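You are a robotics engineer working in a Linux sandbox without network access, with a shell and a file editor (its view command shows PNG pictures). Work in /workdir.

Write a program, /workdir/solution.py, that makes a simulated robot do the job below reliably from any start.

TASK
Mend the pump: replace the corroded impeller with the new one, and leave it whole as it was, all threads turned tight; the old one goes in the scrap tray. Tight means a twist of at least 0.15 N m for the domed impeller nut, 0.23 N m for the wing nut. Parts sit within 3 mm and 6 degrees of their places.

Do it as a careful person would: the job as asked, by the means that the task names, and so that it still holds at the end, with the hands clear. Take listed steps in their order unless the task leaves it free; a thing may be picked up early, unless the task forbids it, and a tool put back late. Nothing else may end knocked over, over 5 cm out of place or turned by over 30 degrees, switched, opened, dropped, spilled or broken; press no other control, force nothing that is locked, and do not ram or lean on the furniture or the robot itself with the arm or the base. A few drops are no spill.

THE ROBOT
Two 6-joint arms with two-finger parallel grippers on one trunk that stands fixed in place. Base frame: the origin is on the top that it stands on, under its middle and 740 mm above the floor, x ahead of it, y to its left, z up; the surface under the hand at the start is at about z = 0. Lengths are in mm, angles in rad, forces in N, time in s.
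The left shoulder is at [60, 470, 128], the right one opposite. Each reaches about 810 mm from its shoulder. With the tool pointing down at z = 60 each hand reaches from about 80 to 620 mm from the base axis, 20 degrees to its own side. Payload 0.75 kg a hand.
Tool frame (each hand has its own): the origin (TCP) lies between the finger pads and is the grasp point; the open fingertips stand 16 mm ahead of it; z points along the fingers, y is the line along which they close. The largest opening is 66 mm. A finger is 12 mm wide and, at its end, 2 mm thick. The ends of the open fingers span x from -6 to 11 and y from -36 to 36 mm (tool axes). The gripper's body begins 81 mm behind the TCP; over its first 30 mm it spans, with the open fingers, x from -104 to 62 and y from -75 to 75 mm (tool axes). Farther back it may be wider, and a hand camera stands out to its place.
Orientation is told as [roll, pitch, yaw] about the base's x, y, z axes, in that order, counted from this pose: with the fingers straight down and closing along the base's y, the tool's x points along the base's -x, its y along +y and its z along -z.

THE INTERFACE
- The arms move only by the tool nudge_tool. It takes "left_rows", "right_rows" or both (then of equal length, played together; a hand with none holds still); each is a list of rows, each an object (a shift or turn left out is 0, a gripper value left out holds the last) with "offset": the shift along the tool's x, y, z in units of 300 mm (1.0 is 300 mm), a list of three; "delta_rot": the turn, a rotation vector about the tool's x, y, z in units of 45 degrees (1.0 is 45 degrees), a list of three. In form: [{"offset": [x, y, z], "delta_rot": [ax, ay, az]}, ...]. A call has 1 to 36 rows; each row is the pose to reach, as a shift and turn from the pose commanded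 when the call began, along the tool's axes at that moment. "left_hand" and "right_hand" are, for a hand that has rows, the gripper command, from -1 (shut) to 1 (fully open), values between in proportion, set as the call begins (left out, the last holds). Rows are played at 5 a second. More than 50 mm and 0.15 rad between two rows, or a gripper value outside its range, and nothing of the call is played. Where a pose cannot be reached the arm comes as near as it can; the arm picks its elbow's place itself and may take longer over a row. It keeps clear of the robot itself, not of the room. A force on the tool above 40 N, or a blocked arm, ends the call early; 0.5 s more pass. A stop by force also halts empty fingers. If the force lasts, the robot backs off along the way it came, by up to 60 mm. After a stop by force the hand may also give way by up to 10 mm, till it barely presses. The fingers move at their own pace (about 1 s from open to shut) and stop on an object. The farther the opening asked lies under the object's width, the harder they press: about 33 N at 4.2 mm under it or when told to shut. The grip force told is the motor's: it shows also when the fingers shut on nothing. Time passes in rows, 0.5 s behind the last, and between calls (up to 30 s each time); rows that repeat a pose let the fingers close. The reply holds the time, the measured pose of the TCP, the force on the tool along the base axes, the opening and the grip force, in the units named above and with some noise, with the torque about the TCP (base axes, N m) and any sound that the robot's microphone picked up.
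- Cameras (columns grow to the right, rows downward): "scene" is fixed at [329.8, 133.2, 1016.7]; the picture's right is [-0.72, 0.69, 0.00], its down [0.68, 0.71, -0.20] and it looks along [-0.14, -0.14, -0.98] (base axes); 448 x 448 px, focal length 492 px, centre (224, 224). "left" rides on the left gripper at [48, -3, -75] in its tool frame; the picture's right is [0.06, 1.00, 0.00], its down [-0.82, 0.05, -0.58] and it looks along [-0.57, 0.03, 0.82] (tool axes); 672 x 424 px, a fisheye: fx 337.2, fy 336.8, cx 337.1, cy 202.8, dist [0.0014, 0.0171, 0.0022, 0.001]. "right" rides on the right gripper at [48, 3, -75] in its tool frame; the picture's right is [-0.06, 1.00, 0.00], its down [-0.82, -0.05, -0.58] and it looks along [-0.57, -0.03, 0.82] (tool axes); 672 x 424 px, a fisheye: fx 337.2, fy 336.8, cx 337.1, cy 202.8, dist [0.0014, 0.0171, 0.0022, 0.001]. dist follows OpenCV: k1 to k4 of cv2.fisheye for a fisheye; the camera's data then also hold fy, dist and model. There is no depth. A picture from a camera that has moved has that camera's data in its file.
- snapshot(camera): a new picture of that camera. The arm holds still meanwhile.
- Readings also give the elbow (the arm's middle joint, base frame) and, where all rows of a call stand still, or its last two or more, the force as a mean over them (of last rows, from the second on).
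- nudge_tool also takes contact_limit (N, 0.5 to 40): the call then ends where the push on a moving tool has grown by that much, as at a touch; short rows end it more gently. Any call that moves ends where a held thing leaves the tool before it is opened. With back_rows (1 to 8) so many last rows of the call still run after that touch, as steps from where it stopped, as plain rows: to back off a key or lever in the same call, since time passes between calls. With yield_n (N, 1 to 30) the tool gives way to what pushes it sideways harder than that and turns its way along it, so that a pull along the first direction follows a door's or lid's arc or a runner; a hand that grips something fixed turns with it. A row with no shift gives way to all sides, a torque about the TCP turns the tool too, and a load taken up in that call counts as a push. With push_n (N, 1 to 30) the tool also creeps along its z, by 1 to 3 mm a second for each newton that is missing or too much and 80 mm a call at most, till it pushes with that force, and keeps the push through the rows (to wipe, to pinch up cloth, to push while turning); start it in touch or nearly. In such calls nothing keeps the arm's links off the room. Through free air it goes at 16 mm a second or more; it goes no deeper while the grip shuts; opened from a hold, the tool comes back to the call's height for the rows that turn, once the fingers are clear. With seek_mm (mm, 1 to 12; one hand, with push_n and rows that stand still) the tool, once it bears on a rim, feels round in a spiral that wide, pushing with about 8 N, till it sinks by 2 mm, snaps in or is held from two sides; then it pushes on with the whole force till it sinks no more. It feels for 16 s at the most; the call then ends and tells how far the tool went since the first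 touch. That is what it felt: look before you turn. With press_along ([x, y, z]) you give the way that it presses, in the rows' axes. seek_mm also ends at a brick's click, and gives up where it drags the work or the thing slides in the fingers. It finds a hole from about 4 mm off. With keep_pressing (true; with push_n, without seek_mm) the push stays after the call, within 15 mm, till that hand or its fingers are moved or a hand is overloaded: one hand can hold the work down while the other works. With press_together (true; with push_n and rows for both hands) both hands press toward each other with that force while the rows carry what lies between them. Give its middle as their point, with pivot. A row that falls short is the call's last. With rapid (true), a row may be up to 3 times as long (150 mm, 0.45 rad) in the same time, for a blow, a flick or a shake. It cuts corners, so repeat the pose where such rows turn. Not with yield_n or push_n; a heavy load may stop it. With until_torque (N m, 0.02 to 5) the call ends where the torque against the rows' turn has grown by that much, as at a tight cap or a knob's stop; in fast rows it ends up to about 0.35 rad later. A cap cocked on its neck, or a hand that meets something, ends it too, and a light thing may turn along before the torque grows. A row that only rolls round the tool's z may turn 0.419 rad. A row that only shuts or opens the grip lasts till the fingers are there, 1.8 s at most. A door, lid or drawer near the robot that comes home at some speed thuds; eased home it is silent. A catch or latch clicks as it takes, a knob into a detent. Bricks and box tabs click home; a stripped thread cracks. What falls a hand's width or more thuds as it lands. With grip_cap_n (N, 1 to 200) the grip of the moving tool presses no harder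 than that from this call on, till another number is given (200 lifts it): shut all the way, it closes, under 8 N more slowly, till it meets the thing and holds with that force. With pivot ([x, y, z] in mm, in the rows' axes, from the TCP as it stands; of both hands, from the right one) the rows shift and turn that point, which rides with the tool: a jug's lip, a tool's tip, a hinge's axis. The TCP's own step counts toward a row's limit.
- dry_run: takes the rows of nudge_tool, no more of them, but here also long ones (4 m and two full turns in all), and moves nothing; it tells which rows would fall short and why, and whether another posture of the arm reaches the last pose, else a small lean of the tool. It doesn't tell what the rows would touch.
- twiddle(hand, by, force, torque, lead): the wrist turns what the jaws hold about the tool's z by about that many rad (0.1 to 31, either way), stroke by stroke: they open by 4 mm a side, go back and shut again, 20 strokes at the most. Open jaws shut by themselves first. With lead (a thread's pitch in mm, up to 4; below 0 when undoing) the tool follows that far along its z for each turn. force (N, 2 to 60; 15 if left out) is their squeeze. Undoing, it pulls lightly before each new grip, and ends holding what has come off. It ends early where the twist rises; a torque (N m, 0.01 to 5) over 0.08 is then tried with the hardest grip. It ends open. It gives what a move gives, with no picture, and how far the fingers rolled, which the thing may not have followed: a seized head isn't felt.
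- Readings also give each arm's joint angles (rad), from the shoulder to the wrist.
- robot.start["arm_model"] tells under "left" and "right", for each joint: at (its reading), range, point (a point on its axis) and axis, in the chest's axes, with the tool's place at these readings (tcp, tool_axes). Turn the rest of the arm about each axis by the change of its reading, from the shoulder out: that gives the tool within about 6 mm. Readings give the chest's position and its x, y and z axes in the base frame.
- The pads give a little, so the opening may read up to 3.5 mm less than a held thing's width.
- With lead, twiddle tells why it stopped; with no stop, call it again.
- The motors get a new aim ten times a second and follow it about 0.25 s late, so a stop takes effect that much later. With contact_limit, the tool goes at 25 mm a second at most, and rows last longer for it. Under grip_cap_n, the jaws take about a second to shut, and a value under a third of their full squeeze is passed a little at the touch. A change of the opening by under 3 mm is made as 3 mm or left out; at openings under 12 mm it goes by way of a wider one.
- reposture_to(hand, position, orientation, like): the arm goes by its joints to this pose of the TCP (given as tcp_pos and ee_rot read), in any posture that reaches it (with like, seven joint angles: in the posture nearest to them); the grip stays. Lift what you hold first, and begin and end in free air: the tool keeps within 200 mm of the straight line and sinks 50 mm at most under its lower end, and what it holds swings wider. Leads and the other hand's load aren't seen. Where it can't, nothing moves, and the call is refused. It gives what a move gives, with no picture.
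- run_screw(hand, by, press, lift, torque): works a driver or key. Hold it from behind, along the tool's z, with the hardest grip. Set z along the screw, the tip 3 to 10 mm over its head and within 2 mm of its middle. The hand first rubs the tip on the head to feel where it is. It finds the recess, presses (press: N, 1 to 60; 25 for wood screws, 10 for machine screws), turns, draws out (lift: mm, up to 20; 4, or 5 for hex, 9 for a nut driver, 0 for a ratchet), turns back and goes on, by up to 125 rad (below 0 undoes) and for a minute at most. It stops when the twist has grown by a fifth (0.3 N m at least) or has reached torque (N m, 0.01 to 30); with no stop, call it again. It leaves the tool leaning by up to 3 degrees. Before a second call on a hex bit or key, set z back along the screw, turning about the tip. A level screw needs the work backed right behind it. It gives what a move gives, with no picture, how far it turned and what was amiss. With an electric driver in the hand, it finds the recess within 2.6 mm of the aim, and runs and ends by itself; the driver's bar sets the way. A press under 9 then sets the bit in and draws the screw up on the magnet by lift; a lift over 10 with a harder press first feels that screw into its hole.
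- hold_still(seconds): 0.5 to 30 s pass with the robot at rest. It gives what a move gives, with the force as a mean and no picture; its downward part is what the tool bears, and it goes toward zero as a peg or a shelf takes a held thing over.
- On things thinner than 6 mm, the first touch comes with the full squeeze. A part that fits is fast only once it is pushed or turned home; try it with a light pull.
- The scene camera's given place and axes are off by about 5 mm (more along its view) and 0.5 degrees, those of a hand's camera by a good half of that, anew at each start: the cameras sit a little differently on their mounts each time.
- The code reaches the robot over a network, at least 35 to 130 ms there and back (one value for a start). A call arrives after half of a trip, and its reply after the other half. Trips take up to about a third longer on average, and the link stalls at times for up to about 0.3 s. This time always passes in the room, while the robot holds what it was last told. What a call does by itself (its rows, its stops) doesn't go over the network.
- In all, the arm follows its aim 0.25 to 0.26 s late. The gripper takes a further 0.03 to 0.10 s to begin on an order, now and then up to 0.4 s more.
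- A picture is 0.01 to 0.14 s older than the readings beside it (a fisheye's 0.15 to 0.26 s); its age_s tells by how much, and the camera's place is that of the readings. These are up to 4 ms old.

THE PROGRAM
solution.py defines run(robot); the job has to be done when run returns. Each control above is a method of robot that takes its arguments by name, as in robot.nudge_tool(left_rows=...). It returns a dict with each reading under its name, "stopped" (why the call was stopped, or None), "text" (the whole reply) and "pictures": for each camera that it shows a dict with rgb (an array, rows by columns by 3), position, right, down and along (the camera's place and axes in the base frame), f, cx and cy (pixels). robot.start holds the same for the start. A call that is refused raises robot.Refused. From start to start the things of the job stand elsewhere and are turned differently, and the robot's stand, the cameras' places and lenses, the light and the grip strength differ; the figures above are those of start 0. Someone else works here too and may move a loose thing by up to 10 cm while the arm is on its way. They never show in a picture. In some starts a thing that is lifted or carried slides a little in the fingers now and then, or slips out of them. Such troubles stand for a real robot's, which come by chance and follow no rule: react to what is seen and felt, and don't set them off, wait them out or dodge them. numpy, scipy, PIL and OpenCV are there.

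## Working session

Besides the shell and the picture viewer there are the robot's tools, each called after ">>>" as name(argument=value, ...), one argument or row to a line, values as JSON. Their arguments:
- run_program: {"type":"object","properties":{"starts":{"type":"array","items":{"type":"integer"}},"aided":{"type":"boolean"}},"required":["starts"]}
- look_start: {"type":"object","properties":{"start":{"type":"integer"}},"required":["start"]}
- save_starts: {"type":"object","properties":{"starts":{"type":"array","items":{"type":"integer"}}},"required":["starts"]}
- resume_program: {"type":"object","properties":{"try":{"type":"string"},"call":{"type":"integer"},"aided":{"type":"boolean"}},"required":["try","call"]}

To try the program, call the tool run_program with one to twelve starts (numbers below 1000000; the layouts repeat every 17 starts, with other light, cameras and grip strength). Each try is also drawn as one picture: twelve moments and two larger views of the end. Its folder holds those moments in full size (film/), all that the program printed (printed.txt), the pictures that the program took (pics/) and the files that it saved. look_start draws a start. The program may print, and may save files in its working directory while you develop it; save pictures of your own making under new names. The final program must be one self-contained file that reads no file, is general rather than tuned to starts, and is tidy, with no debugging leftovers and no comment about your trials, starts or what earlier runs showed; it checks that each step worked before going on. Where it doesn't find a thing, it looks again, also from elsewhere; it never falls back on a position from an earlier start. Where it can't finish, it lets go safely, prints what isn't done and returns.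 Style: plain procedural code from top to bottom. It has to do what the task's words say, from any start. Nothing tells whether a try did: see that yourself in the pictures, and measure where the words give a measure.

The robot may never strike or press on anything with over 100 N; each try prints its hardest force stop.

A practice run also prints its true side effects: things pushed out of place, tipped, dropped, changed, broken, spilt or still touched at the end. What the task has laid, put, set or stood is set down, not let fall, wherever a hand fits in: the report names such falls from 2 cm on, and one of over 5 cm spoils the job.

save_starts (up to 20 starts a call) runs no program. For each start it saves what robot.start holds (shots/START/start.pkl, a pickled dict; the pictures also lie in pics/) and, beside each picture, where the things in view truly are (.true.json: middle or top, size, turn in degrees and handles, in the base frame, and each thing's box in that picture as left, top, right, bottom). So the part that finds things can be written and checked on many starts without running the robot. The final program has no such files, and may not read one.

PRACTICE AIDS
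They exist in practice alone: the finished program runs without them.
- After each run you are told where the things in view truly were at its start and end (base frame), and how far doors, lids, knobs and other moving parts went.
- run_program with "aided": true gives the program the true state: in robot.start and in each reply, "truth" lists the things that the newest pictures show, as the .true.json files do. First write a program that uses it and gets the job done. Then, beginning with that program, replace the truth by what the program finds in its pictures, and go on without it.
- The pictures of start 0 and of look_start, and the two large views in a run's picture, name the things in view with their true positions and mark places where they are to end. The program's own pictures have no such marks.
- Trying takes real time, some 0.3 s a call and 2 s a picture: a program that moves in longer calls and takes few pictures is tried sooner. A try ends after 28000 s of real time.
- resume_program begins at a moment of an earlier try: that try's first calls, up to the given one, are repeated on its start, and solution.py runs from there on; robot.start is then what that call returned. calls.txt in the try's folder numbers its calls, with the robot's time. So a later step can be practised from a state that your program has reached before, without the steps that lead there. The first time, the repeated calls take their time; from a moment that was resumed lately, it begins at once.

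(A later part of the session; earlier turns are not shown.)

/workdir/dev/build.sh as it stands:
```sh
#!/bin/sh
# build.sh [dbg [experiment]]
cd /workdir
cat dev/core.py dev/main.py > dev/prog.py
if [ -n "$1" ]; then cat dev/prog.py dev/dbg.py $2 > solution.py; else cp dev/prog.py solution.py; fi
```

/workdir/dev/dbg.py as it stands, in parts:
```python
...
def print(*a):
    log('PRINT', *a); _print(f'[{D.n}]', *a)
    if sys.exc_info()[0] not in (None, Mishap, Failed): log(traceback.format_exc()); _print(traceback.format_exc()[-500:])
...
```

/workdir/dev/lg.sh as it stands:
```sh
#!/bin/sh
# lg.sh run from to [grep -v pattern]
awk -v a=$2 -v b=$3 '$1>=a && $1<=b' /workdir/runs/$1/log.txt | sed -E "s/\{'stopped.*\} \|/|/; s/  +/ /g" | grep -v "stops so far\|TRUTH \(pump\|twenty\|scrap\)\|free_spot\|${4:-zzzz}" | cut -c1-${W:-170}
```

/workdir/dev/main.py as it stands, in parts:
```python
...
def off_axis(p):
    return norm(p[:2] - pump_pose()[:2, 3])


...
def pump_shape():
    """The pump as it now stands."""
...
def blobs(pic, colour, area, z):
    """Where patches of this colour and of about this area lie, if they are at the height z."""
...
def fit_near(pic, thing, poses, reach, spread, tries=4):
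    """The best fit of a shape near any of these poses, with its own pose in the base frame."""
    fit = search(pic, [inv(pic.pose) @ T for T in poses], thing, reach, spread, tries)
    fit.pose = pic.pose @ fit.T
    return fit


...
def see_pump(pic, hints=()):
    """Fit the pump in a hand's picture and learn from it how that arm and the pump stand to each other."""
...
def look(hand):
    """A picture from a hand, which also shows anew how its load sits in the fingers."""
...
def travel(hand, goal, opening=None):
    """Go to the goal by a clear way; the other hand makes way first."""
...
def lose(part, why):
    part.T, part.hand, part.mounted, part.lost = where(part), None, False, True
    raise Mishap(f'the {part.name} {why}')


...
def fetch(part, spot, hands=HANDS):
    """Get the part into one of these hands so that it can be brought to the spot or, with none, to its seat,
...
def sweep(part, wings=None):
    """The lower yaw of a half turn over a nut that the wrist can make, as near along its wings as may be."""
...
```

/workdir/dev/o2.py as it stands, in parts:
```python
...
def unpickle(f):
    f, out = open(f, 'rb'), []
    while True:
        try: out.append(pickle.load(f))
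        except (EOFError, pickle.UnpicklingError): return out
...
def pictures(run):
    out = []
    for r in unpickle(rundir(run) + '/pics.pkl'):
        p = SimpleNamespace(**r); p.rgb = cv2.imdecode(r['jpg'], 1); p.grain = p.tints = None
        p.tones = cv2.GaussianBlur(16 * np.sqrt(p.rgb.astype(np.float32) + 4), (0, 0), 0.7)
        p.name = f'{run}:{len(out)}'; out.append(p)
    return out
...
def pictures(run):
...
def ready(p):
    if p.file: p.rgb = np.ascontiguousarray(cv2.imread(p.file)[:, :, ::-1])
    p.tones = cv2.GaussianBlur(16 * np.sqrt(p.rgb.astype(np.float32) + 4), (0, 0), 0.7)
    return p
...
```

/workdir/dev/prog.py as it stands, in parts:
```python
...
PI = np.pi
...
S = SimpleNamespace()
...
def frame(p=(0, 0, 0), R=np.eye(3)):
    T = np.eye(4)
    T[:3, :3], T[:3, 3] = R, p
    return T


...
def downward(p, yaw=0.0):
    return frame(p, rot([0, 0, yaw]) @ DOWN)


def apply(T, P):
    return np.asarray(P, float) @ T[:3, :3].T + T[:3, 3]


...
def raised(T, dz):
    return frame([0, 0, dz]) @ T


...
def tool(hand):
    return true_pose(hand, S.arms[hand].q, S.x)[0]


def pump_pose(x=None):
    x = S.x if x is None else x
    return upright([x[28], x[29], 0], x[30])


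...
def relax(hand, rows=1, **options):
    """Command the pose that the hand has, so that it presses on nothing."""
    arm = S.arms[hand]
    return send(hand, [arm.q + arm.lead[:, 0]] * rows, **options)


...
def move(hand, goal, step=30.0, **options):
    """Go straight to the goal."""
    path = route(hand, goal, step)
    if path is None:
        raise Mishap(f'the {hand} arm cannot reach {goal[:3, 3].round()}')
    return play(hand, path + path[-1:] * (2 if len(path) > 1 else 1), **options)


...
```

```bash
cd /workdir/dev; cat > x37.py <<'EOF'
RESUME = ('061_start341', 331, 7)
LAST = 8
def prepare():
    part = S.dome; hand = S.main
    dx, dy, z = map(float, open('/workdir/dev/arg.txt').read().split())
    fetch(part, None, [hand]); low = sweep(part)
    goal = lambda z: downward([*apply(pump_pose(), [dx, dy, 0])[:2], z], low + PI) @ frame(-part.held[:3, 3])
    travel(hand, goal(150)); see_pump(look(hand)); move(hand, goal(z), 6)
    relax(hand, 4, opening=35)
    try: lose(part, 'dropped')
    except Mishap: pass
    move(hand, raised(tool(hand), 40), 8)
EOF
echo "0 19 130" > arg.txt; ./build.sh dbg dev/x37.py; grep "==== step 7" ../runs/061_start341/log.txt
```

```text
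 331  670.0  ======== step 7 screw_on domed nut cpu 66
```

>>> resume_program(
  try="061_start341",
  call=331,
  aided=true,
)

```text
start 341: the program ran to its end; ended at 2844 s after 603 calls; force stops 0; side effects: none; picture: runs/064_start341/film.png
truly, at the start (base frame, mm): new impeller middle [209.0, -68.0, 10.0], turned 82.0 degrees; blue pump casing middle [172.0, 70.0, 125.0], turned -90.0 degrees; domed impeller nut middle [160.0, 70.0, 136.0], turned -90.0 degrees; wing nut middle [160.0, 128.0, 138.0], turned -90.0 degrees; wing nut middle [160.0, 12.0, 138.0], turned -90.0 degrees; corroded impeller middle [160.0, 70.0, 117.0], turned -90.0 degrees; scrap top [262.0, -269.0, 4.0], turned -115.0 degrees; pump leaflet middle [464.0, 76.0, 133.0], turned -100.0 degrees; scrap tray middle [262.0, -269.0, 16.0], turned -115.0 degrees; twenty tooth gear middle [400.0, 350.0, 10.0], turned -82.0 degrees
truly, at the end (base frame, mm): shaft seal middle [160.0, 70.0, 103.0], turned -90.0 degrees; new impeller middle [160.0, 70.0, 117.0], turned -91.0 degrees; blue pump casing middle [83.0, 238.0, 29.0], turned -91.0 degrees; domed impeller nut middle [343.0, 5.0, 10.0], turned 146.0 degrees; wing nut middle [239.0, 336.0, 11.0], turned 61.0 degrees; wing nut middle [260.0, 237.0, 11.0], turned 58.0 degrees; corroded impeller middle [265.0, -271.0, 14.0], turned 179.0 degrees; scrap top [262.0, -269.0, 4.0], turned -115.0 degrees; twenty tooth gear middle [400.0, 350.0, 10.0], turned -82.0 degrees; scrap tray middle [262.0, -269.0, 16.0], turned -115.0 degrees; pump leaflet middle [464.0, 76.0, 133.0], turned -100.0 degrees
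[465] Mishap: the domed nut is not where it was.
[529] Mishap: the domed nut lies where no hand can get at it.
[678] Mishap: the domed nut is not where it was.
[756] Mishap: the domed nut lies where no hand can get at it.
[800] Mishap: the domed nut lies where no hand can get at it.
[838] Mishap: right hand out of reach, approached as far as the arm can.
[934] Stopped: the domed nut is nowhere to be seen. Not done: screw the domed nut on; put the casing back; screw a wing nut on; screw a wing nut on.
end t 2844.2 calls 934 cpu 543
```

```bash
cd /workdir/dev; W=150 ./lg.sh 064_start341 338 470 "fit \|stroke\|shut_on\|trim\|free_spot\|plan " | head -120
```

```text
 343 688.2 TRUTH domed impeller nut (247.0, 105.0, 10.0, 1.0, 89)
 345 689.8 TRUTH domed impeller nut (264.0, 105.0, 50.0, 1.0, 89)
 345 692.0 - target_now domed nut None => None 
 345 692.0 > put_aside domed nut [left]
 345 692.0 - target_now domed nut [190. 270. 0.] => [190. 260. 10.1] yaw 180.0 lean 90.0 
 345 692.0 > hover domed nut [190. 260. 10.1] yaw 180.0 lean 90.0 60
 346 692.0 TRUTH domed impeller nut (185.0, 268.0, 71.0, -15.0, 90)
 346 695.3 - travel left [192.7 268.5 79.8] yaw 163.0 lean 25.5 => None | l [190.7 268. 81.8] yaw 163.1 lean 25.1 q6 -2.74 F [1.2, -0.8, -1.4] T [0.01
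 347 695.3 > set_down domed nut [190. 260. 10.1] yaw 180.0 lean 90.0
 347 695.3 > hover domed nut [190. 260. 10.1] yaw 180.0 lean 90.0 14
 348 695.3 TRUTH domed impeller nut (188.0, 268.0, 22.0, -16.0, 89)
 348 697.5 - travel left [192.7 268.5 33.8] yaw 163.0 lean 25.5 => None | l [193.3 267.9 32.7] yaw 163.0 lean 25.4 q6 -2.77 F [0.7, -0.1, 0.8] T [0.01
 350 697.5 TRUTH domed impeller nut (187.0, 267.0, 13.0, -16.0, 90)
 351 699.2 TRUTH domed impeller nut (188.0, 267.0, 10.0, -16.0, 90)
 352 702.0 - press left 4.50 => None | l [193.5 267.5 20.8] yaw 162.8 lean 25.7 q6 -2.79 F [-0.1, 0.4, 14.4] T [0.02, 0.14, -0.01] w 18.0 g 33.4
 352 702.0 > release domed nut
 353 702.0 TRUTH domed impeller nut (187.0, 268.0, 10.0, -16.0, 90)
 354 703.0 TRUTH domed impeller nut (187.0, 268.0, 10.0, -15.0, 90)
 356 706.3 - see_loose pic356 domed nut => True 
 356 706.3 > take domed nut left ns
 357 714.3 - travel left [196. 303.1 62.9] yaw -104.5 lean 38.4 35 => None | l [194.8 303.5 63.3] yaw -104.5 lean 38.6 q6 -2.16 F [-0.3, 0.6, 0.7] T [
 358 714.3 - see_loose pic358 domed nut => True 
 359 716.8 - travel left [190.4 283. 34.7] yaw -104.6 lean 38.4 35 => None | l [191.2 282.7 34.3] yaw -104.5 lean 38.3 q6 -2.25 F [0.1, 0.1, 0.6] T [-
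 360 716.8 - see_loose pic360 domed nut => True 
 362 718.7 TRUTH domed impeller nut (186.0, 268.0, 10.0, -16.0, 90)
 364 720.3 TRUTH domed impeller nut (194.0, 293.0, 48.0, -16.0, 90)
 364 722.5 - target_now domed nut None => None 
 364 722.5 > put_aside domed nut [left]
 364 722.5 - target_now domed nut [190. 270. 0.] => [191.5 272.6 2.9] yaw -29.9 lean 17.2 
 364 722.5 > hover domed nut [191.5 272.6 2.9] yaw -29.9 lean 17.2 60
 365 722.5 TRUTH domed impeller nut (189.0, 270.0, 68.0, 81.0, 17)
 365 730.0 - travel left [194.8 278.3 79.7] yaw 60.1 lean 34.9 => None | l [193.8 278.8 76.9] yaw 59.8 lean 35.0 q6 1.04 F [-1.0, 0.1, 0.3] T [0.0, -0
 366 730.0 TRUTH domed impeller nut (189.0, 269.0, 68.0, 81.0, 17)
 366 730.0 > set_down domed nut [191.5 272.6 2.9] yaw -29.9 lean 17.2
 366 730.0 > hover domed nut [191.5 272.6 2.9] yaw -29.9 lean 17.2 14
 367 730.0 TRUTH domed impeller nut (189.0, 269.0, 23.0, 81.0, 17)
 367 731.9 - travel left [194.8 278.2 34.1] yaw 60.1 lean 34.7 => None | l [193.7 278. 32.2] yaw 60.4 lean 34.8 q6 0.87 F [0.7, -0.6, 1.0] T [0.01, 0.
 369 731.9 TRUTH domed impeller nut (191.0, 268.0, 16.0, 81.0, 17)
 370 733.7 TRUTH domed impeller nut (192.0, 268.0, 12.0, 81.0, 17)
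 371 735.1 TRUTH domed impeller nut (192.0, 266.0, 12.0, 82.0, 17)
 371 736.5 - press left 4.50 => None | l [196.9 275.9 20.8] yaw 60.8 lean 35.1 q6 0.81 F [-0.7, 2.6, 9.7] T [-0.07, 0.12, -0.03] w 18.8 g 32.8
 371 736.5 > release domed nut
 373 737.5 TRUTH domed impeller nut (193.0, 268.0, 10.0, 81.0, 0)
 375 740.7 - see_loose pic375 domed nut => True 
 375 740.7 > take domed nut left ns
 376 748.3 - travel left [192.9 269.9 72.8] yaw -58.8 lean 0.0 35 => None | l [192.2 271.3 70.2] yaw -58.8 lean 0.4 q6 -0.07 F [1.5, 0.1, 0.6] T [0.03
 377 748.3 TRUTH corroded impeller (265.0, -271.0, 14.0, 179.0, 0)
 377 748.3 - see_loose pic377 domed nut => True 
 378 750.9 - travel left [191.5 270.5 35.9] yaw -58.8 lean 0.0 35 => None | l [191.5 270. 36.7] yaw -59.0 lean 0.1 q6 -0.08 F [-0.5, 1.2, 0.5] T [0.04
 379 750.9 - see_loose pic379 domed nut => True 
 384 755.9 TRUTH domed impeller nut (192.0, 268.0, 10.0, 81.0, 0)
 386 757.5 TRUTH domed impeller nut (193.0, 268.0, 56.0, 81.0, 0)
 386 759.6 - target_now domed nut None => [160.8 72.2 127. ] yaw -29.2 lean 0.0 
 386 759.6 - sweep domed nut => 3.67 
 387 759.6 TRUTH domed impeller nut (180.0, 70.0, 154.0, 169.0, 1)
 387 765.6 - travel left [179.9 72.4 171.1] yaw 30.0 lean 0.0 => None | l [180.7 72. 165.9] yaw 29.9 lean 0.6 q6 1.76 F [-0.5, 0.0, 0.5] T [0.0, 0.0, 
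 389 765.6 TRUTH domed impeller nut (179.0, 71.0, 139.0, 169.0, 1)
 390 767.7 TRUTH domed impeller nut (343.0, 5.0, 10.0, 146.0, 0)
 390 767.7 !! None ['heard: thud']
 391 771.4 ======== step 7 screw_on domed nut cpu 18
 391 771.4 > hunt domed nut
 392 773.7 - travel left [165.2 46.8 225. ] yaw 61.8 lean 0.0 66 => None | l [163.6 46.1 225.5] yaw 61.6 lean 0.1 q6 2.37 F [0.1, 2.7, -1.3] T [-0.01,
 393 773.7 - find domed nut [pic393] [] [179.4 73.3 139.6] inf False => True 
 393 773.7 > inspect domed nut
 394 779.0 - travel left [ 65.2 178.7 63. ] yaw 60.0 lean 0.0 35 => None | l [ 65.7 180. 65.2] yaw 60.3 lean 0.3 q6 2.57 F [-0.1, 0.4, 1.1] T [0.04, 0
 395 779.0 - see_loose pic395 domed nut => False 
 396 787.7 - travel left [153. 87.5 225. ] yaw -28.2 lean 0.0 66 => None | l [153.1 85.1 223. ] yaw -28.7 lean 0.3 q6 0.79 F [-1.0, 1.6, -1.3] T [-0.0
 397 787.7 - find domed nut [pic397] [[ 65.2 178.7 5. ]] [179.4 73.3 139.6] inf False => False 
 398 792.2 - travel left [193.6 99.7 225. ] yaw -118.2 lean 0.0 66 => None | l [194.3 99.9 222.6] yaw -118.2 lean 0.1 q6 -0.88 F [-0.2, -1.3, 0.5] T [
 399 792.2 - find domed nut [pic399] [[ 65.2 178.7 5. ]] [179.4 73.3 139.6] inf False => True 
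 399 792.2 > inspect domed nut
 400 799.9 - travel left [310. 399.5 320. ] yaw -0.0 lean 0.0 => None | l [307.8 400.5 320. ] yaw -0.1 lean 0.6 q6 0.23 F [-1.5, 0.8, -0.7] T [0.01, -
 402 810.8 - travel right [-58.1 -76.6 59.5] yaw -120.0 lean 28.6 35 => None | r [-63. -75.1 58.7] yaw -119.6 lean 29.8 q6 -1.66 F [0.3, 0.4, 0.9] T [
 403 810.8 - see_loose pic403 domed nut => False 
 405 822.5 - travel right [ 310. -399.5 320. ] yaw -0.0 lean 0.0 => None | r [ 308.7 -396.1 320.9] yaw 1.3 lean 2.2 q6 0.25 F [-1.1, 0.2, -1.6] T [0.0
 406 830.5 - travel left [205.9 59.1 225. ] yaw 151.8 lean 0.0 66 => None | l [202.4 55.6 223. ] yaw 151.7 lean 0.4 q6 -2.43 F [-1.4, 2.4, -0.7] T [0.
 407 830.5 - find domed nut [pic407] [[ 65.2 178.7 5. ], [-44.2 -52.5 8.6]] [179.4 73.3 139.6] inf False => True 
 407 830.5 > inspect domed nut
 408 840.0 - travel left [310. 399.5 320. ] yaw -0.0 lean 0.0 => None | l [308.7 400.3 320.2] yaw -0.3 lean 0.8 q6 0.22 F [-0.1, 0.7, -1.3] T [0.0, 0.
 409 845.1 - travel right [ -97.8 -278.8 69.8] yaw 90.0 lean 0.0 35 => None | r [ -98.8 -276.7 69.1] yaw 90.9 lean 1.7 q6 0.72 F [-0.6, -0.6, 1.5] T [
 410 845.1 - see_loose pic410 domed nut => False 
 411 851.2 - travel right [ 310. -399.5 320. ] yaw -0.0 lean 0.0 => None | r [ 305.5 -399.8 321.2] yaw 0.9 lean 2.2 q6 0.25 F [-0.9, 0.1, -1.6] T [-0.
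 412 854.5 - travel left [150. 235. 320.] yaw 66.0 lean 0.0 66 => None | l [149.8 235.1 320.3] yaw 66.1 lean 0.4 q6 2.32 F [-1.0, 0.9, -0.6] T [0.05, 
 413 854.5 - find domed nut [pic413] [[ 65.2 178.7 5. ], [-44.2 -52.5 8.6], [ -97.8 -278.8 11.8]] [179.4 73.3 139.6] inf False => True 
 413 854.5 > inspect domed nut
 414 858.6 - travel left [ 67.7 238.3 119.6] yaw 60.0 lean 0.0 35 => None | l [ 67.4 235.8 119.6] yaw 60.2 lean 0.4 q6 2.56 F [0.9, -0.6, 0.6] T [0.02
 415 858.6 - see_loose pic415 domed nut => False 
 416 867.7 - travel left [150. 235. 320.] yaw -24.0 lean 0.0 66 => None | l [147.7 237.3 320.1] yaw -24.6 lean 0.2 q6 0.74 F [-0.2, 0.8, -0.9] T [0.0,
 417 867.7 - find domed nut [pic417] [4] [179.4 73.3 139.6] inf False => True 
 417 867.7 > inspect domed nut
 418 873.5 - travel left [310. 399.5 320. ] yaw -0.0 lean 0.0 => None | l [311.5 402.8 320.4] yaw 0.2 lean 0.6 q6 0.22 F [-1.4, -0.4, -1.9] T [0.0, -0
 419 878.2 - travel right [ 19.1 -80.8 54. ] yaw -60.0 lean 28.6 35 => None | r [ 16.8 -79.4 53.3] yaw -59.3 lean 27.9 q6 2.20 F [-0.2, 2.1, 1.1] T [-
 420 878.2 - see_loose pic420 domed nut => False 
 421 884.1 - travel right [ 310. -399.5 320. ] yaw -0.0 lean 0.0 => None | r [ 306.1 -394.9 319.1] yaw 2.2 lean 2.9 q6 0.24 F [-1.2, -0.4, -2.4] T [0.
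 422 889.0 - travel left [150. 235. 320.] yaw -114.0 lean 0.0 66 => None | l [147.6 233.8 319.9] yaw -113.8 lean 0.5 q6 -0.81 F [-1.0, 1.6, -0.9] T [0
 423 889.0 - find domed nut [pic423] [5] [179.4 73.3 139.6] inf False => True 
 423 889.0 > inspect domed nut
 424 894.7 - travel left [ 61.6 239.5 121.4] yaw -120.0 lean 0.0 35 => None | l [ 62. 238.3 119.2] yaw -120.1 lean 0.4 q6 -0.57 F [0.2, 0.8, 1.2] T [0
 425 894.7 - see_loose pic425 domed nut => False 
 426 903.7 - travel left [150. 235. 320.] yaw 156.0 lean 0.0 66 => None | l [148.6 238.1 322.8] yaw 155.7 lean 0.1 q6 -2.40 F [-0.3, 0.1, -1.1] T [0.0
 427 903.7 - find domed nut [pic427] [6] [179.4 73.3 139.6] inf False => True 
 427 903.7 > inspect domed nut
 428 915.7 - travel left [310. 399.5 320. ] yaw -0.0 lean 0.0 => None | l [310.4 400.2 318.8] yaw -0.2 lean 0.9 q6 0.22 F [-0.8, 0.7, -0.8] T [0.0, 0.
 430 926.4 - travel right [-65.1 -42.5 59. ] yaw -120.0 lean 28.6 35 => None | r [-68.4 -40.3 57.2] yaw -119.1 lean 29.7 q6 -1.74 F [0.1, 0.6, 0.8] T 
 431 926.4 - see_loose pic431 domed nut => False 
 432 935.4 - travel right [ 150. -235. 320.] yaw -156.0 lean 0.0 66 => None | r [ 145.8 -233.6 323. ] yaw -155.3 lean 1.3 q6 -2.35 F [-0.3, -0.7, -2.0
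 433 935.4 - find domed nut [pic433] [7] [179.4 73.3 139.6] inf False => True 
 433 935.4 > inspect domed nut
 434 941.9 - travel right [-232.4 -330.4 62. ] yaw 180.0 lean 0.0 35 => None | r [-227.4 -328.4 56.2] yaw 179.6 lean 1.4 q6 -0.43 F [0.6, 0.4, 1.0] T 
 435 941.9 - see_loose pic435 domed nut => False 
 436 947.2 - travel right [ 150. -235. 320.] yaw 114.0 lean 0.0 66 => None | r [ 143.6 -236.5 323.3] yaw 115.4 lean 1.5 q6 -0.79 F [-0.7, -1.1, -1.9] 
 437 947.2 - find domed nut [pic437] [8] [179.4 73.3 139.6] inf False => True 
 437 947.2 > inspect domed nut
 438 953.7 - travel right [ 310. -399.5 320. ] yaw -0.0 lean 0.0 => None | r [ 312.1 -403.4 320.9] yaw -0.6 lean 1.0 q6 0.26 F [-0.4, -0.7, -1.7] T [-
 440 964.4 - travel left [-36.9 77.7 68.1] yaw 120.0 lean 28.6 35 => None | l [-38.7 75.9 66.8] yaw 119.6 lean 29.1 q6 -1.79 F [-0.6, -0.5, 0.0] T [0.
 441 964.4 - see_loose pic441 domed nut => False 
 443 978.1 - travel left [310. 399.5 320. ] yaw -0.0 lean 0.0 => None | l [307.3 399.6 321.9] yaw -0.2 lean 1.0 q6 0.23 F [-1.1, 0.1, 0.2] T [0.0, -0.
 444 980.5 - travel right [ 150. -235. 320.] yaw 24.0 lean 0.0 66 => None | r [ 148.1 -233.4 321. ] yaw 24.0 lean 0.9 q6 0.81 F [-1.0, -1.6, -2.5] T [
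 445 980.5 - find domed nut [pic445] [9] [179.4 73.3 139.6] inf False => False 
 446 985.6 - travel right [ 150. -235. 320.] yaw -66.0 lean 0.0 66 => None | r [ 148.5 -236.1 321.4] yaw -65.8 lean 0.5 q6 2.36 F [1.2, 0.9, 0.6] T [0
```

View /workdir/runs/064_start341/film.png

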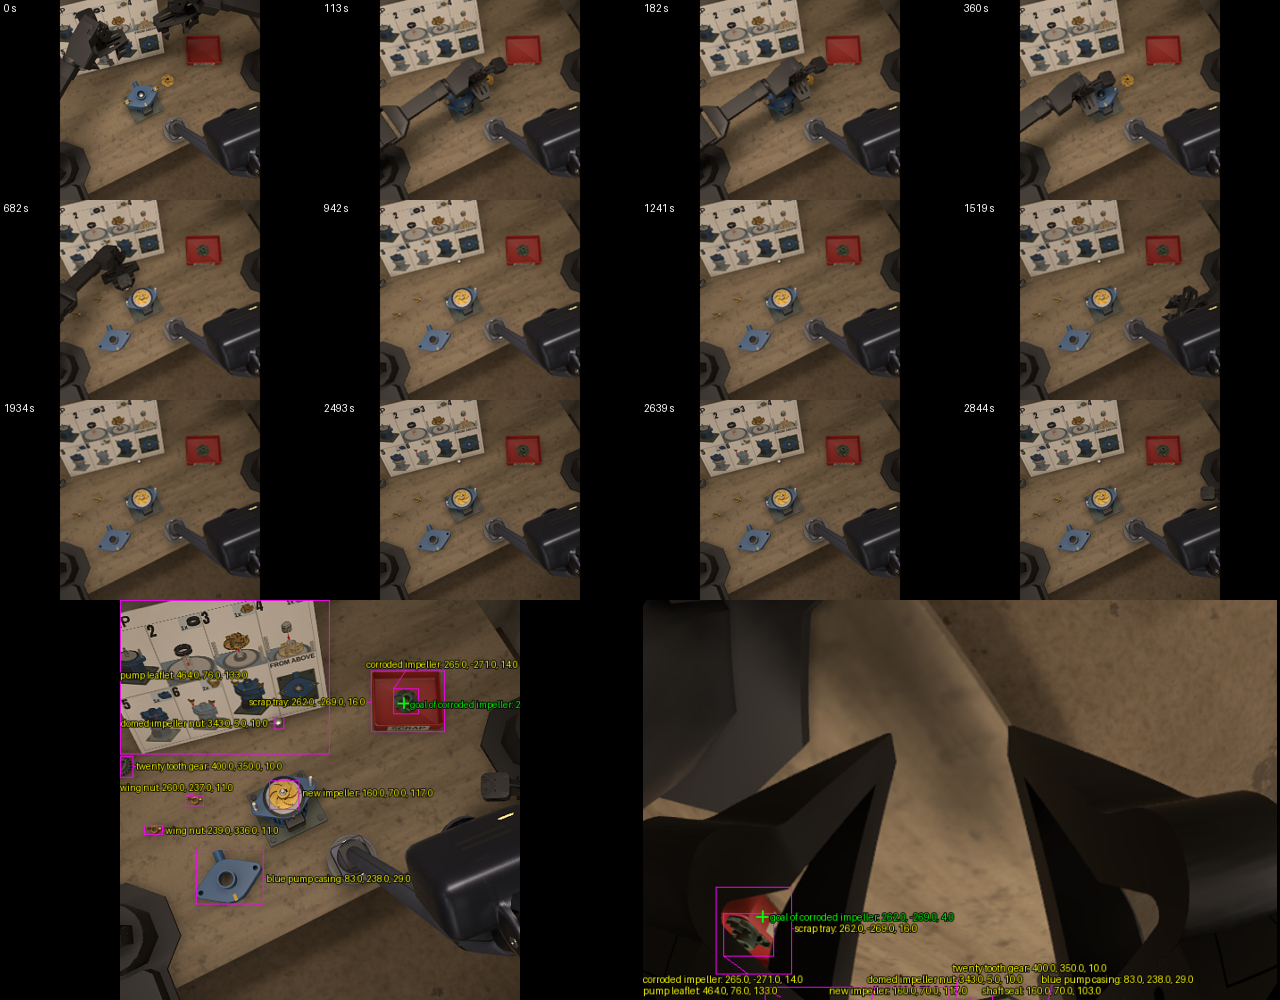

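```bash
cd /workdir/dev; grep "fit DOMED" ../runs/064_start341/log.txt | awk -F'[][]' '{split($2,a," "); if (a[1]>320 && a[1]<370 && a[2]>-20 && a[2]<30) print}' | head; grep -B2 "see_loose.*True" ../runs/064_start341/log.txt | grep -v "^--" | tail -42 | cut -c1-130; ls ../runs/064_start341/pics/*scene*.png; ls ../runs/061_start341/pics/*scene*.png
```

```text
 333  677.7      fit DOMED_NUT pic333 score 0.75 n 134 [254.2  98.3  11.3] yaw 16.2 lean 89.9 off 
 333  677.7      fit DOMED_NUT pic333 score 0.46 n 141 [253.  106.8  14.9] yaw 180.0 lean 0.8 off [ 2.7 -1.5  4.2  0.8 -0.1  0. ]
 333  677.7    - see_loose pic333 domed nut => True 
 335  680.3      fit IMPELLER pic335 score 0.00 n 0 [ 268.3 -269.1    4.8] yaw 179.3 lean 0.0 off [-0.  0. -0. -0.  0.  0.]
 335  680.3      fit DOMED_NUT pic335 score 0.72 n 133 [255.5  98.5  11.9] yaw 17.0 lean 89.7 off [-1.5  0.8 -0.3  0.3 -0.1 -0. ]
 335  680.3    - see_loose pic335 domed nut => True 
 356  706.3        fit DOMED_NUT pic356 score 0.74 n 84 [185.  260.5  12.1] yaw -15.4 lean 89.9 off 
 356  706.3        fit DOMED_NUT pic356 score 0.37 n 142 [191.7 269.   17.7] yaw -180.0 lean 0.6 off [ 1.1  0.2  3.7 -0.  -0.6 -0.
 356  706.3      - see_loose pic356 domed nut => True 
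 358  714.3      fit DOMED_NUT pic358 score 0.62 n 110 [184.6 260.9  10.6] yaw -14.9 lean 89.3 off 
 358  714.3      fit DOMED_NUT pic358 score 0.26 n 145 [187.4 271.   17.1] yaw -180.0 lean 0.7 off [-0.  -0.9  5.   0.7  0.1 -0. ]
 358  714.3    - see_loose pic358 domed nut => True 
 360  716.8      fit IMPELLER pic360 score 0.00 n 0 [ 268.3 -269.1    4.8] yaw 179.3 lean 0.0 off [ 0.  0. -0. -0. -0.  0.]
 360  716.8      fit DOMED_NUT pic360 score 0.62 n 111 [184.6 261.3  10.6] yaw -14.4 lean 89.5 off [ 0.2 -0.   0.4  0.5  0.3 -0. ]
 360  716.8    - see_loose pic360 domed nut => True 
 375  740.7        fit DOMED_NUT pic375 score 0.28 n 127 [188.9 276.7  13.6] yaw 30.8 lean 89.4 off 
 375  740.7        fit DOMED_NUT pic375 score 0.32 n 103 [194.3 270.6  20.6] yaw 180.0 lean 0.2 off [ 2.6 -3.1  3.3  0.  -0.2  0. 
 375  740.7      - see_loose pic375 domed nut => True 
 377  748.3      fit DOMED_NUT pic377 score 0.24 n 123 [196.7 276.6  13.1] yaw -40.3 lean 89.7 off 
 377  748.3      fit DOMED_NUT pic377 score 0.31 n 120 [190.8 271.9  17.5] yaw 180.0 lean 0.2 off [-2.1 -2.   5.5 -0.2 -0.   0. ]
 377  748.3    - see_loose pic377 domed nut => True 
 379  750.9      fit IMPELLER pic379 score 0.00 n 0 [ 268.3 -269.1    4.8] yaw 179.3 lean 0.0 off [ 0.  0. -0. -0. -0. -0.]
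 379  750.9      fit DOMED_NUT pic379 score 0.54 n 116 [191.8 270.8   0.6] yaw -28.8 lean 0.1 off [ 0.1  0.4  0.5 -0.1  0.   0. ]
 379  750.9    - see_loose pic379 domed nut => True 
 463 1046.2        fit DOMED_NUT pic463 score 0.57 n 64 [136.5 105.7 120.1] yaw -8.5 lean 81.1 off 
 463 1046.2        fit DOMED_NUT pic463 score 0.66 n 61 [137.3 104.9 118. ] yaw -141.4 lean 87.0 off 
 463 1046.2      - see_loose pic463 domed nut => True 
 529 1325.2        fit DOMED_NUT pic529 score 0.57 n 126 [137.1 237.5  12.2] yaw -36.3 lean 88.5 off 
 529 1325.2        fit DOMED_NUT pic529 score 0.59 n 127 [137.3 237.8  13.8] yaw -33.4 lean 88.5 off 
 529 1325.2      - see_loose pic529 domed nut => True 
 594 1573.9        fit DOMED_NUT pic594 score 0.71 n 100 [154.4 127.6 128. ] yaw -11.1 lean 66.6 off 
 594 1573.9        fit DOMED_NUT pic594 score 0.61 n 111 [151.8 125.9 125.8] yaw 37.8 lean 66.8 off 
 594 1573.9      - see_loose pic594 domed nut => True 
 676 1902.0        fit DOMED_NUT pic676 score 0.54 n 94 [145.8 124.6 138.6] yaw 31.6 lean 53.7 off 
 676 1902.0        fit DOMED_NUT pic676 score 0.56 n 94 [146.3 124.6 137.3] yaw 30.3 lean 53.9 off 
 676 1902.0      - see_loose pic676 domed nut => True 
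 756 2205.9        fit DOMED_NUT pic756 score 0.50 n 124 [-26.3 -27.6  14.7] yaw 108.2 lean 71.3 off 
 756 2205.9        fit DOMED_NUT pic756 score 0.48 n 125 [-31.8 -21.   15.5] yaw 91.6 lean 71.2 off 
 756 2205.9      - see_loose pic756 domed nut => True 
 800 2367.6        fit DOMED_NUT pic800 score 0.45 n 126 [-31.5 -22.2  17.1] yaw 103.5 lean 71.5 off 
 800 2367.6        fit DOMED_NUT pic800 score 0.50 n 127 [-28.1 -24.8  13.4] yaw 96.0 lean 71.5 off 
 800 2367.6      - see_loose pic800 domed nut => True 
../runs/064_start341/pics/1001_scene.png
../runs/064_start341/pics/502_scene.png
../runs/064_start341/pics/577_scene.png
../runs/064_start341/pics/644_scene.png
../runs/064_start341/pics/721_scene.png
../runs/064_start341/pics/802_scene.png
../runs/064_start341/pics/904_scene.png
../runs/064_start341/pics/949_scene.png
../runs/061_start341/pics/000_scene.png
../runs/061_start341/pics/004_scene.png
```

```bash
cd /workdir/dev; python - <<'EOF'
import cv2, numpy as np
a=cv2.imread('../runs/061_start341/pics/004_scene.png'); b=cv2.imread('../runs/064_start341/pics/577_scene.png')
t=lambda im: cv2.GaussianBlur(16*np.sqrt(im.astype(np.float32)+4),(0,0),0.7)
d=t(b)-t(a); print(np.median(d.reshape(-1,3),0), np.percentile(np.linalg.norm(d,axis=2),[50,90,95,99]))
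d=np.linalg.norm(d-np.median(d.reshape(-1,3),0),axis=2)
im=np.hstack([a,b,cv2.cvtColor(np.uint8(np.clip(d*5,0,255)),cv2.COLOR_GRAY2BGR)])
cv2.imwrite('/tmp/m.png',cv2.resize(im,None,fx=1.4,fy=1.4,interpolation=cv2.INTER_CUBIC))
EOF
```

```text
[-3.2589073 -3.6461563 -4.0001373] [ 6.60524678 10.3800231  21.50969582 76.64644829]
```

View /tmp/m.png

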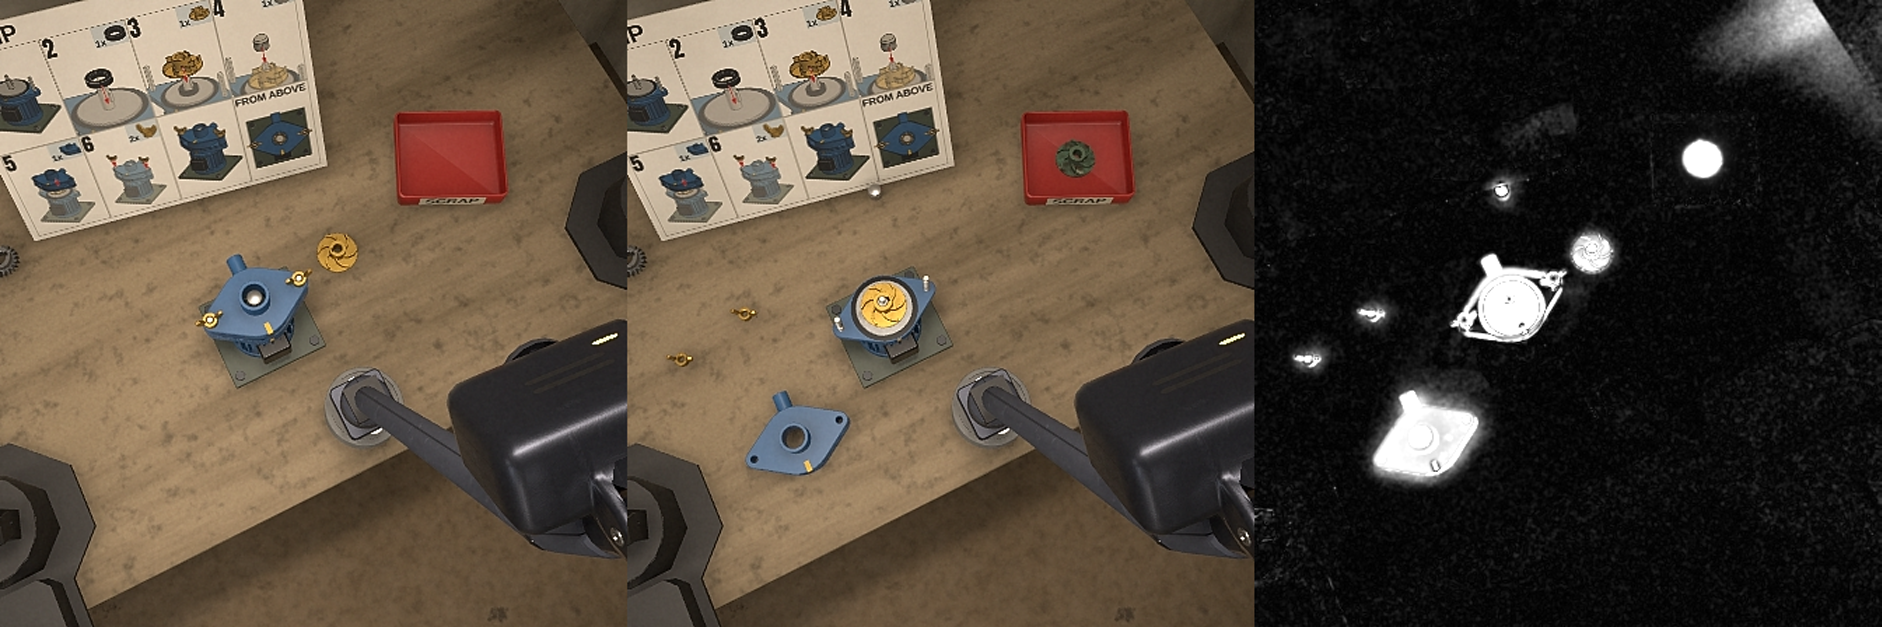

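```bash
cd /workdir/dev
cat > s36.py <<'EOF'
from o2 import *
for d in sorted(glob.glob('/workdir/runs/061_*') + glob.glob('/workdir/runs/057_*')):
    run = d.split('/')[-1]; pics = pictures(run); states = unpickle(d + '/states.pkl')
    vars(S).update(states[1][2]); pic = ready([p for p in pics.values() if not p.hand][0])
    def miss():
        P = blobs(pic, 'brass', 2200, 8)
        return (P[norm(P - S.new.T[:3, 3], axis=1).argmin()] - S.new.T[:3, 3])[:2] if len(P) else None
    a = miss()
    fit = fit_near(pic, pump_shape(), [pump_pose()], 16, [12, 12, 8, 0.005, 0.005, 0.01])
    pic.pose = pump_pose() @ inv(fit.T)
    print(run, f'{fit.score:.2f}', fit.count, a, miss(), round(off_axis(S.new.T[:3, 3])))
EOF
python s36.py
```

```text
057_start324 0.82 448 [-15.22 -18.14] [-3.71 -5.12] 147
057_start325 0.30 458 [-8.52  8.7 ] [41.67 43.53] 321
057_start326 0.73 484 [-5.74  2.99] [-1.8  -3.05] 283
057_start327 0.73 488 [-11.1   6.5] [-5.98 -1.51] 142
057_start328 0.74 459 [-15.7    7.35] [-10.66  11.16] 339
057_start329 0.79 447 [ 4.25 -2.63] [ 2.4  -0.92] 117
057_start330 0.78 467 [-7.46 -4.67] [-3.96 -0.25] 219
057_start331 0.67 437 [-10.16   6.8 ] [-11.25  -4.17] 152
057_start332 0.74 490 [-3.92  0.41] [ 7.56 -2.48] 165
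057_start333 0.67 485 [-3.35 -0.92] [ 1.23 -1.81] 166
057_start334 0.79 487 None None 146
057_start335 0.66 486 [16.34  5.36] [7.83 5.5 ] 308
061_start336 0.79 452 [-14.12   8.01] [-3.74  0.87] 154
061_start337 0.71 440 [-7.86 16.29] [-9.62  0.71] 147
061_start338 0.75 479 [-12.41 -11.22] [ 1.59 -0.75] 150
061_start339 0.74 480 [  1.62 -12.37] [-1.92 -0.31] 218
061_start340 0.70 485 [ 4.64 -7.15] [ 1.81 -0.75] 139
061_start341 0.82 474 [-1.83 -5.  ] [-4.43 -0.4 ] 146
061_start342 0.73 478 [-13.45  -4.  ] [ 1.31 -0.51] 319
061_start343 0.77 486 [-1.32 -3.37] [-3.37 -2.24] 284
061_start344 0.75 448 [2.82 7.73] [-10.55  -1.26] 147
061_start345 0.73 442 [-1.72  6.38] [ 3.92 13.14] 340
061_start346 0.79 479 [9.86 2.25] [ 4.02 -1.3 ] 118
061_start347 0.76 483 [-13.66   1.36] [-3.77 -4.62] 220
```

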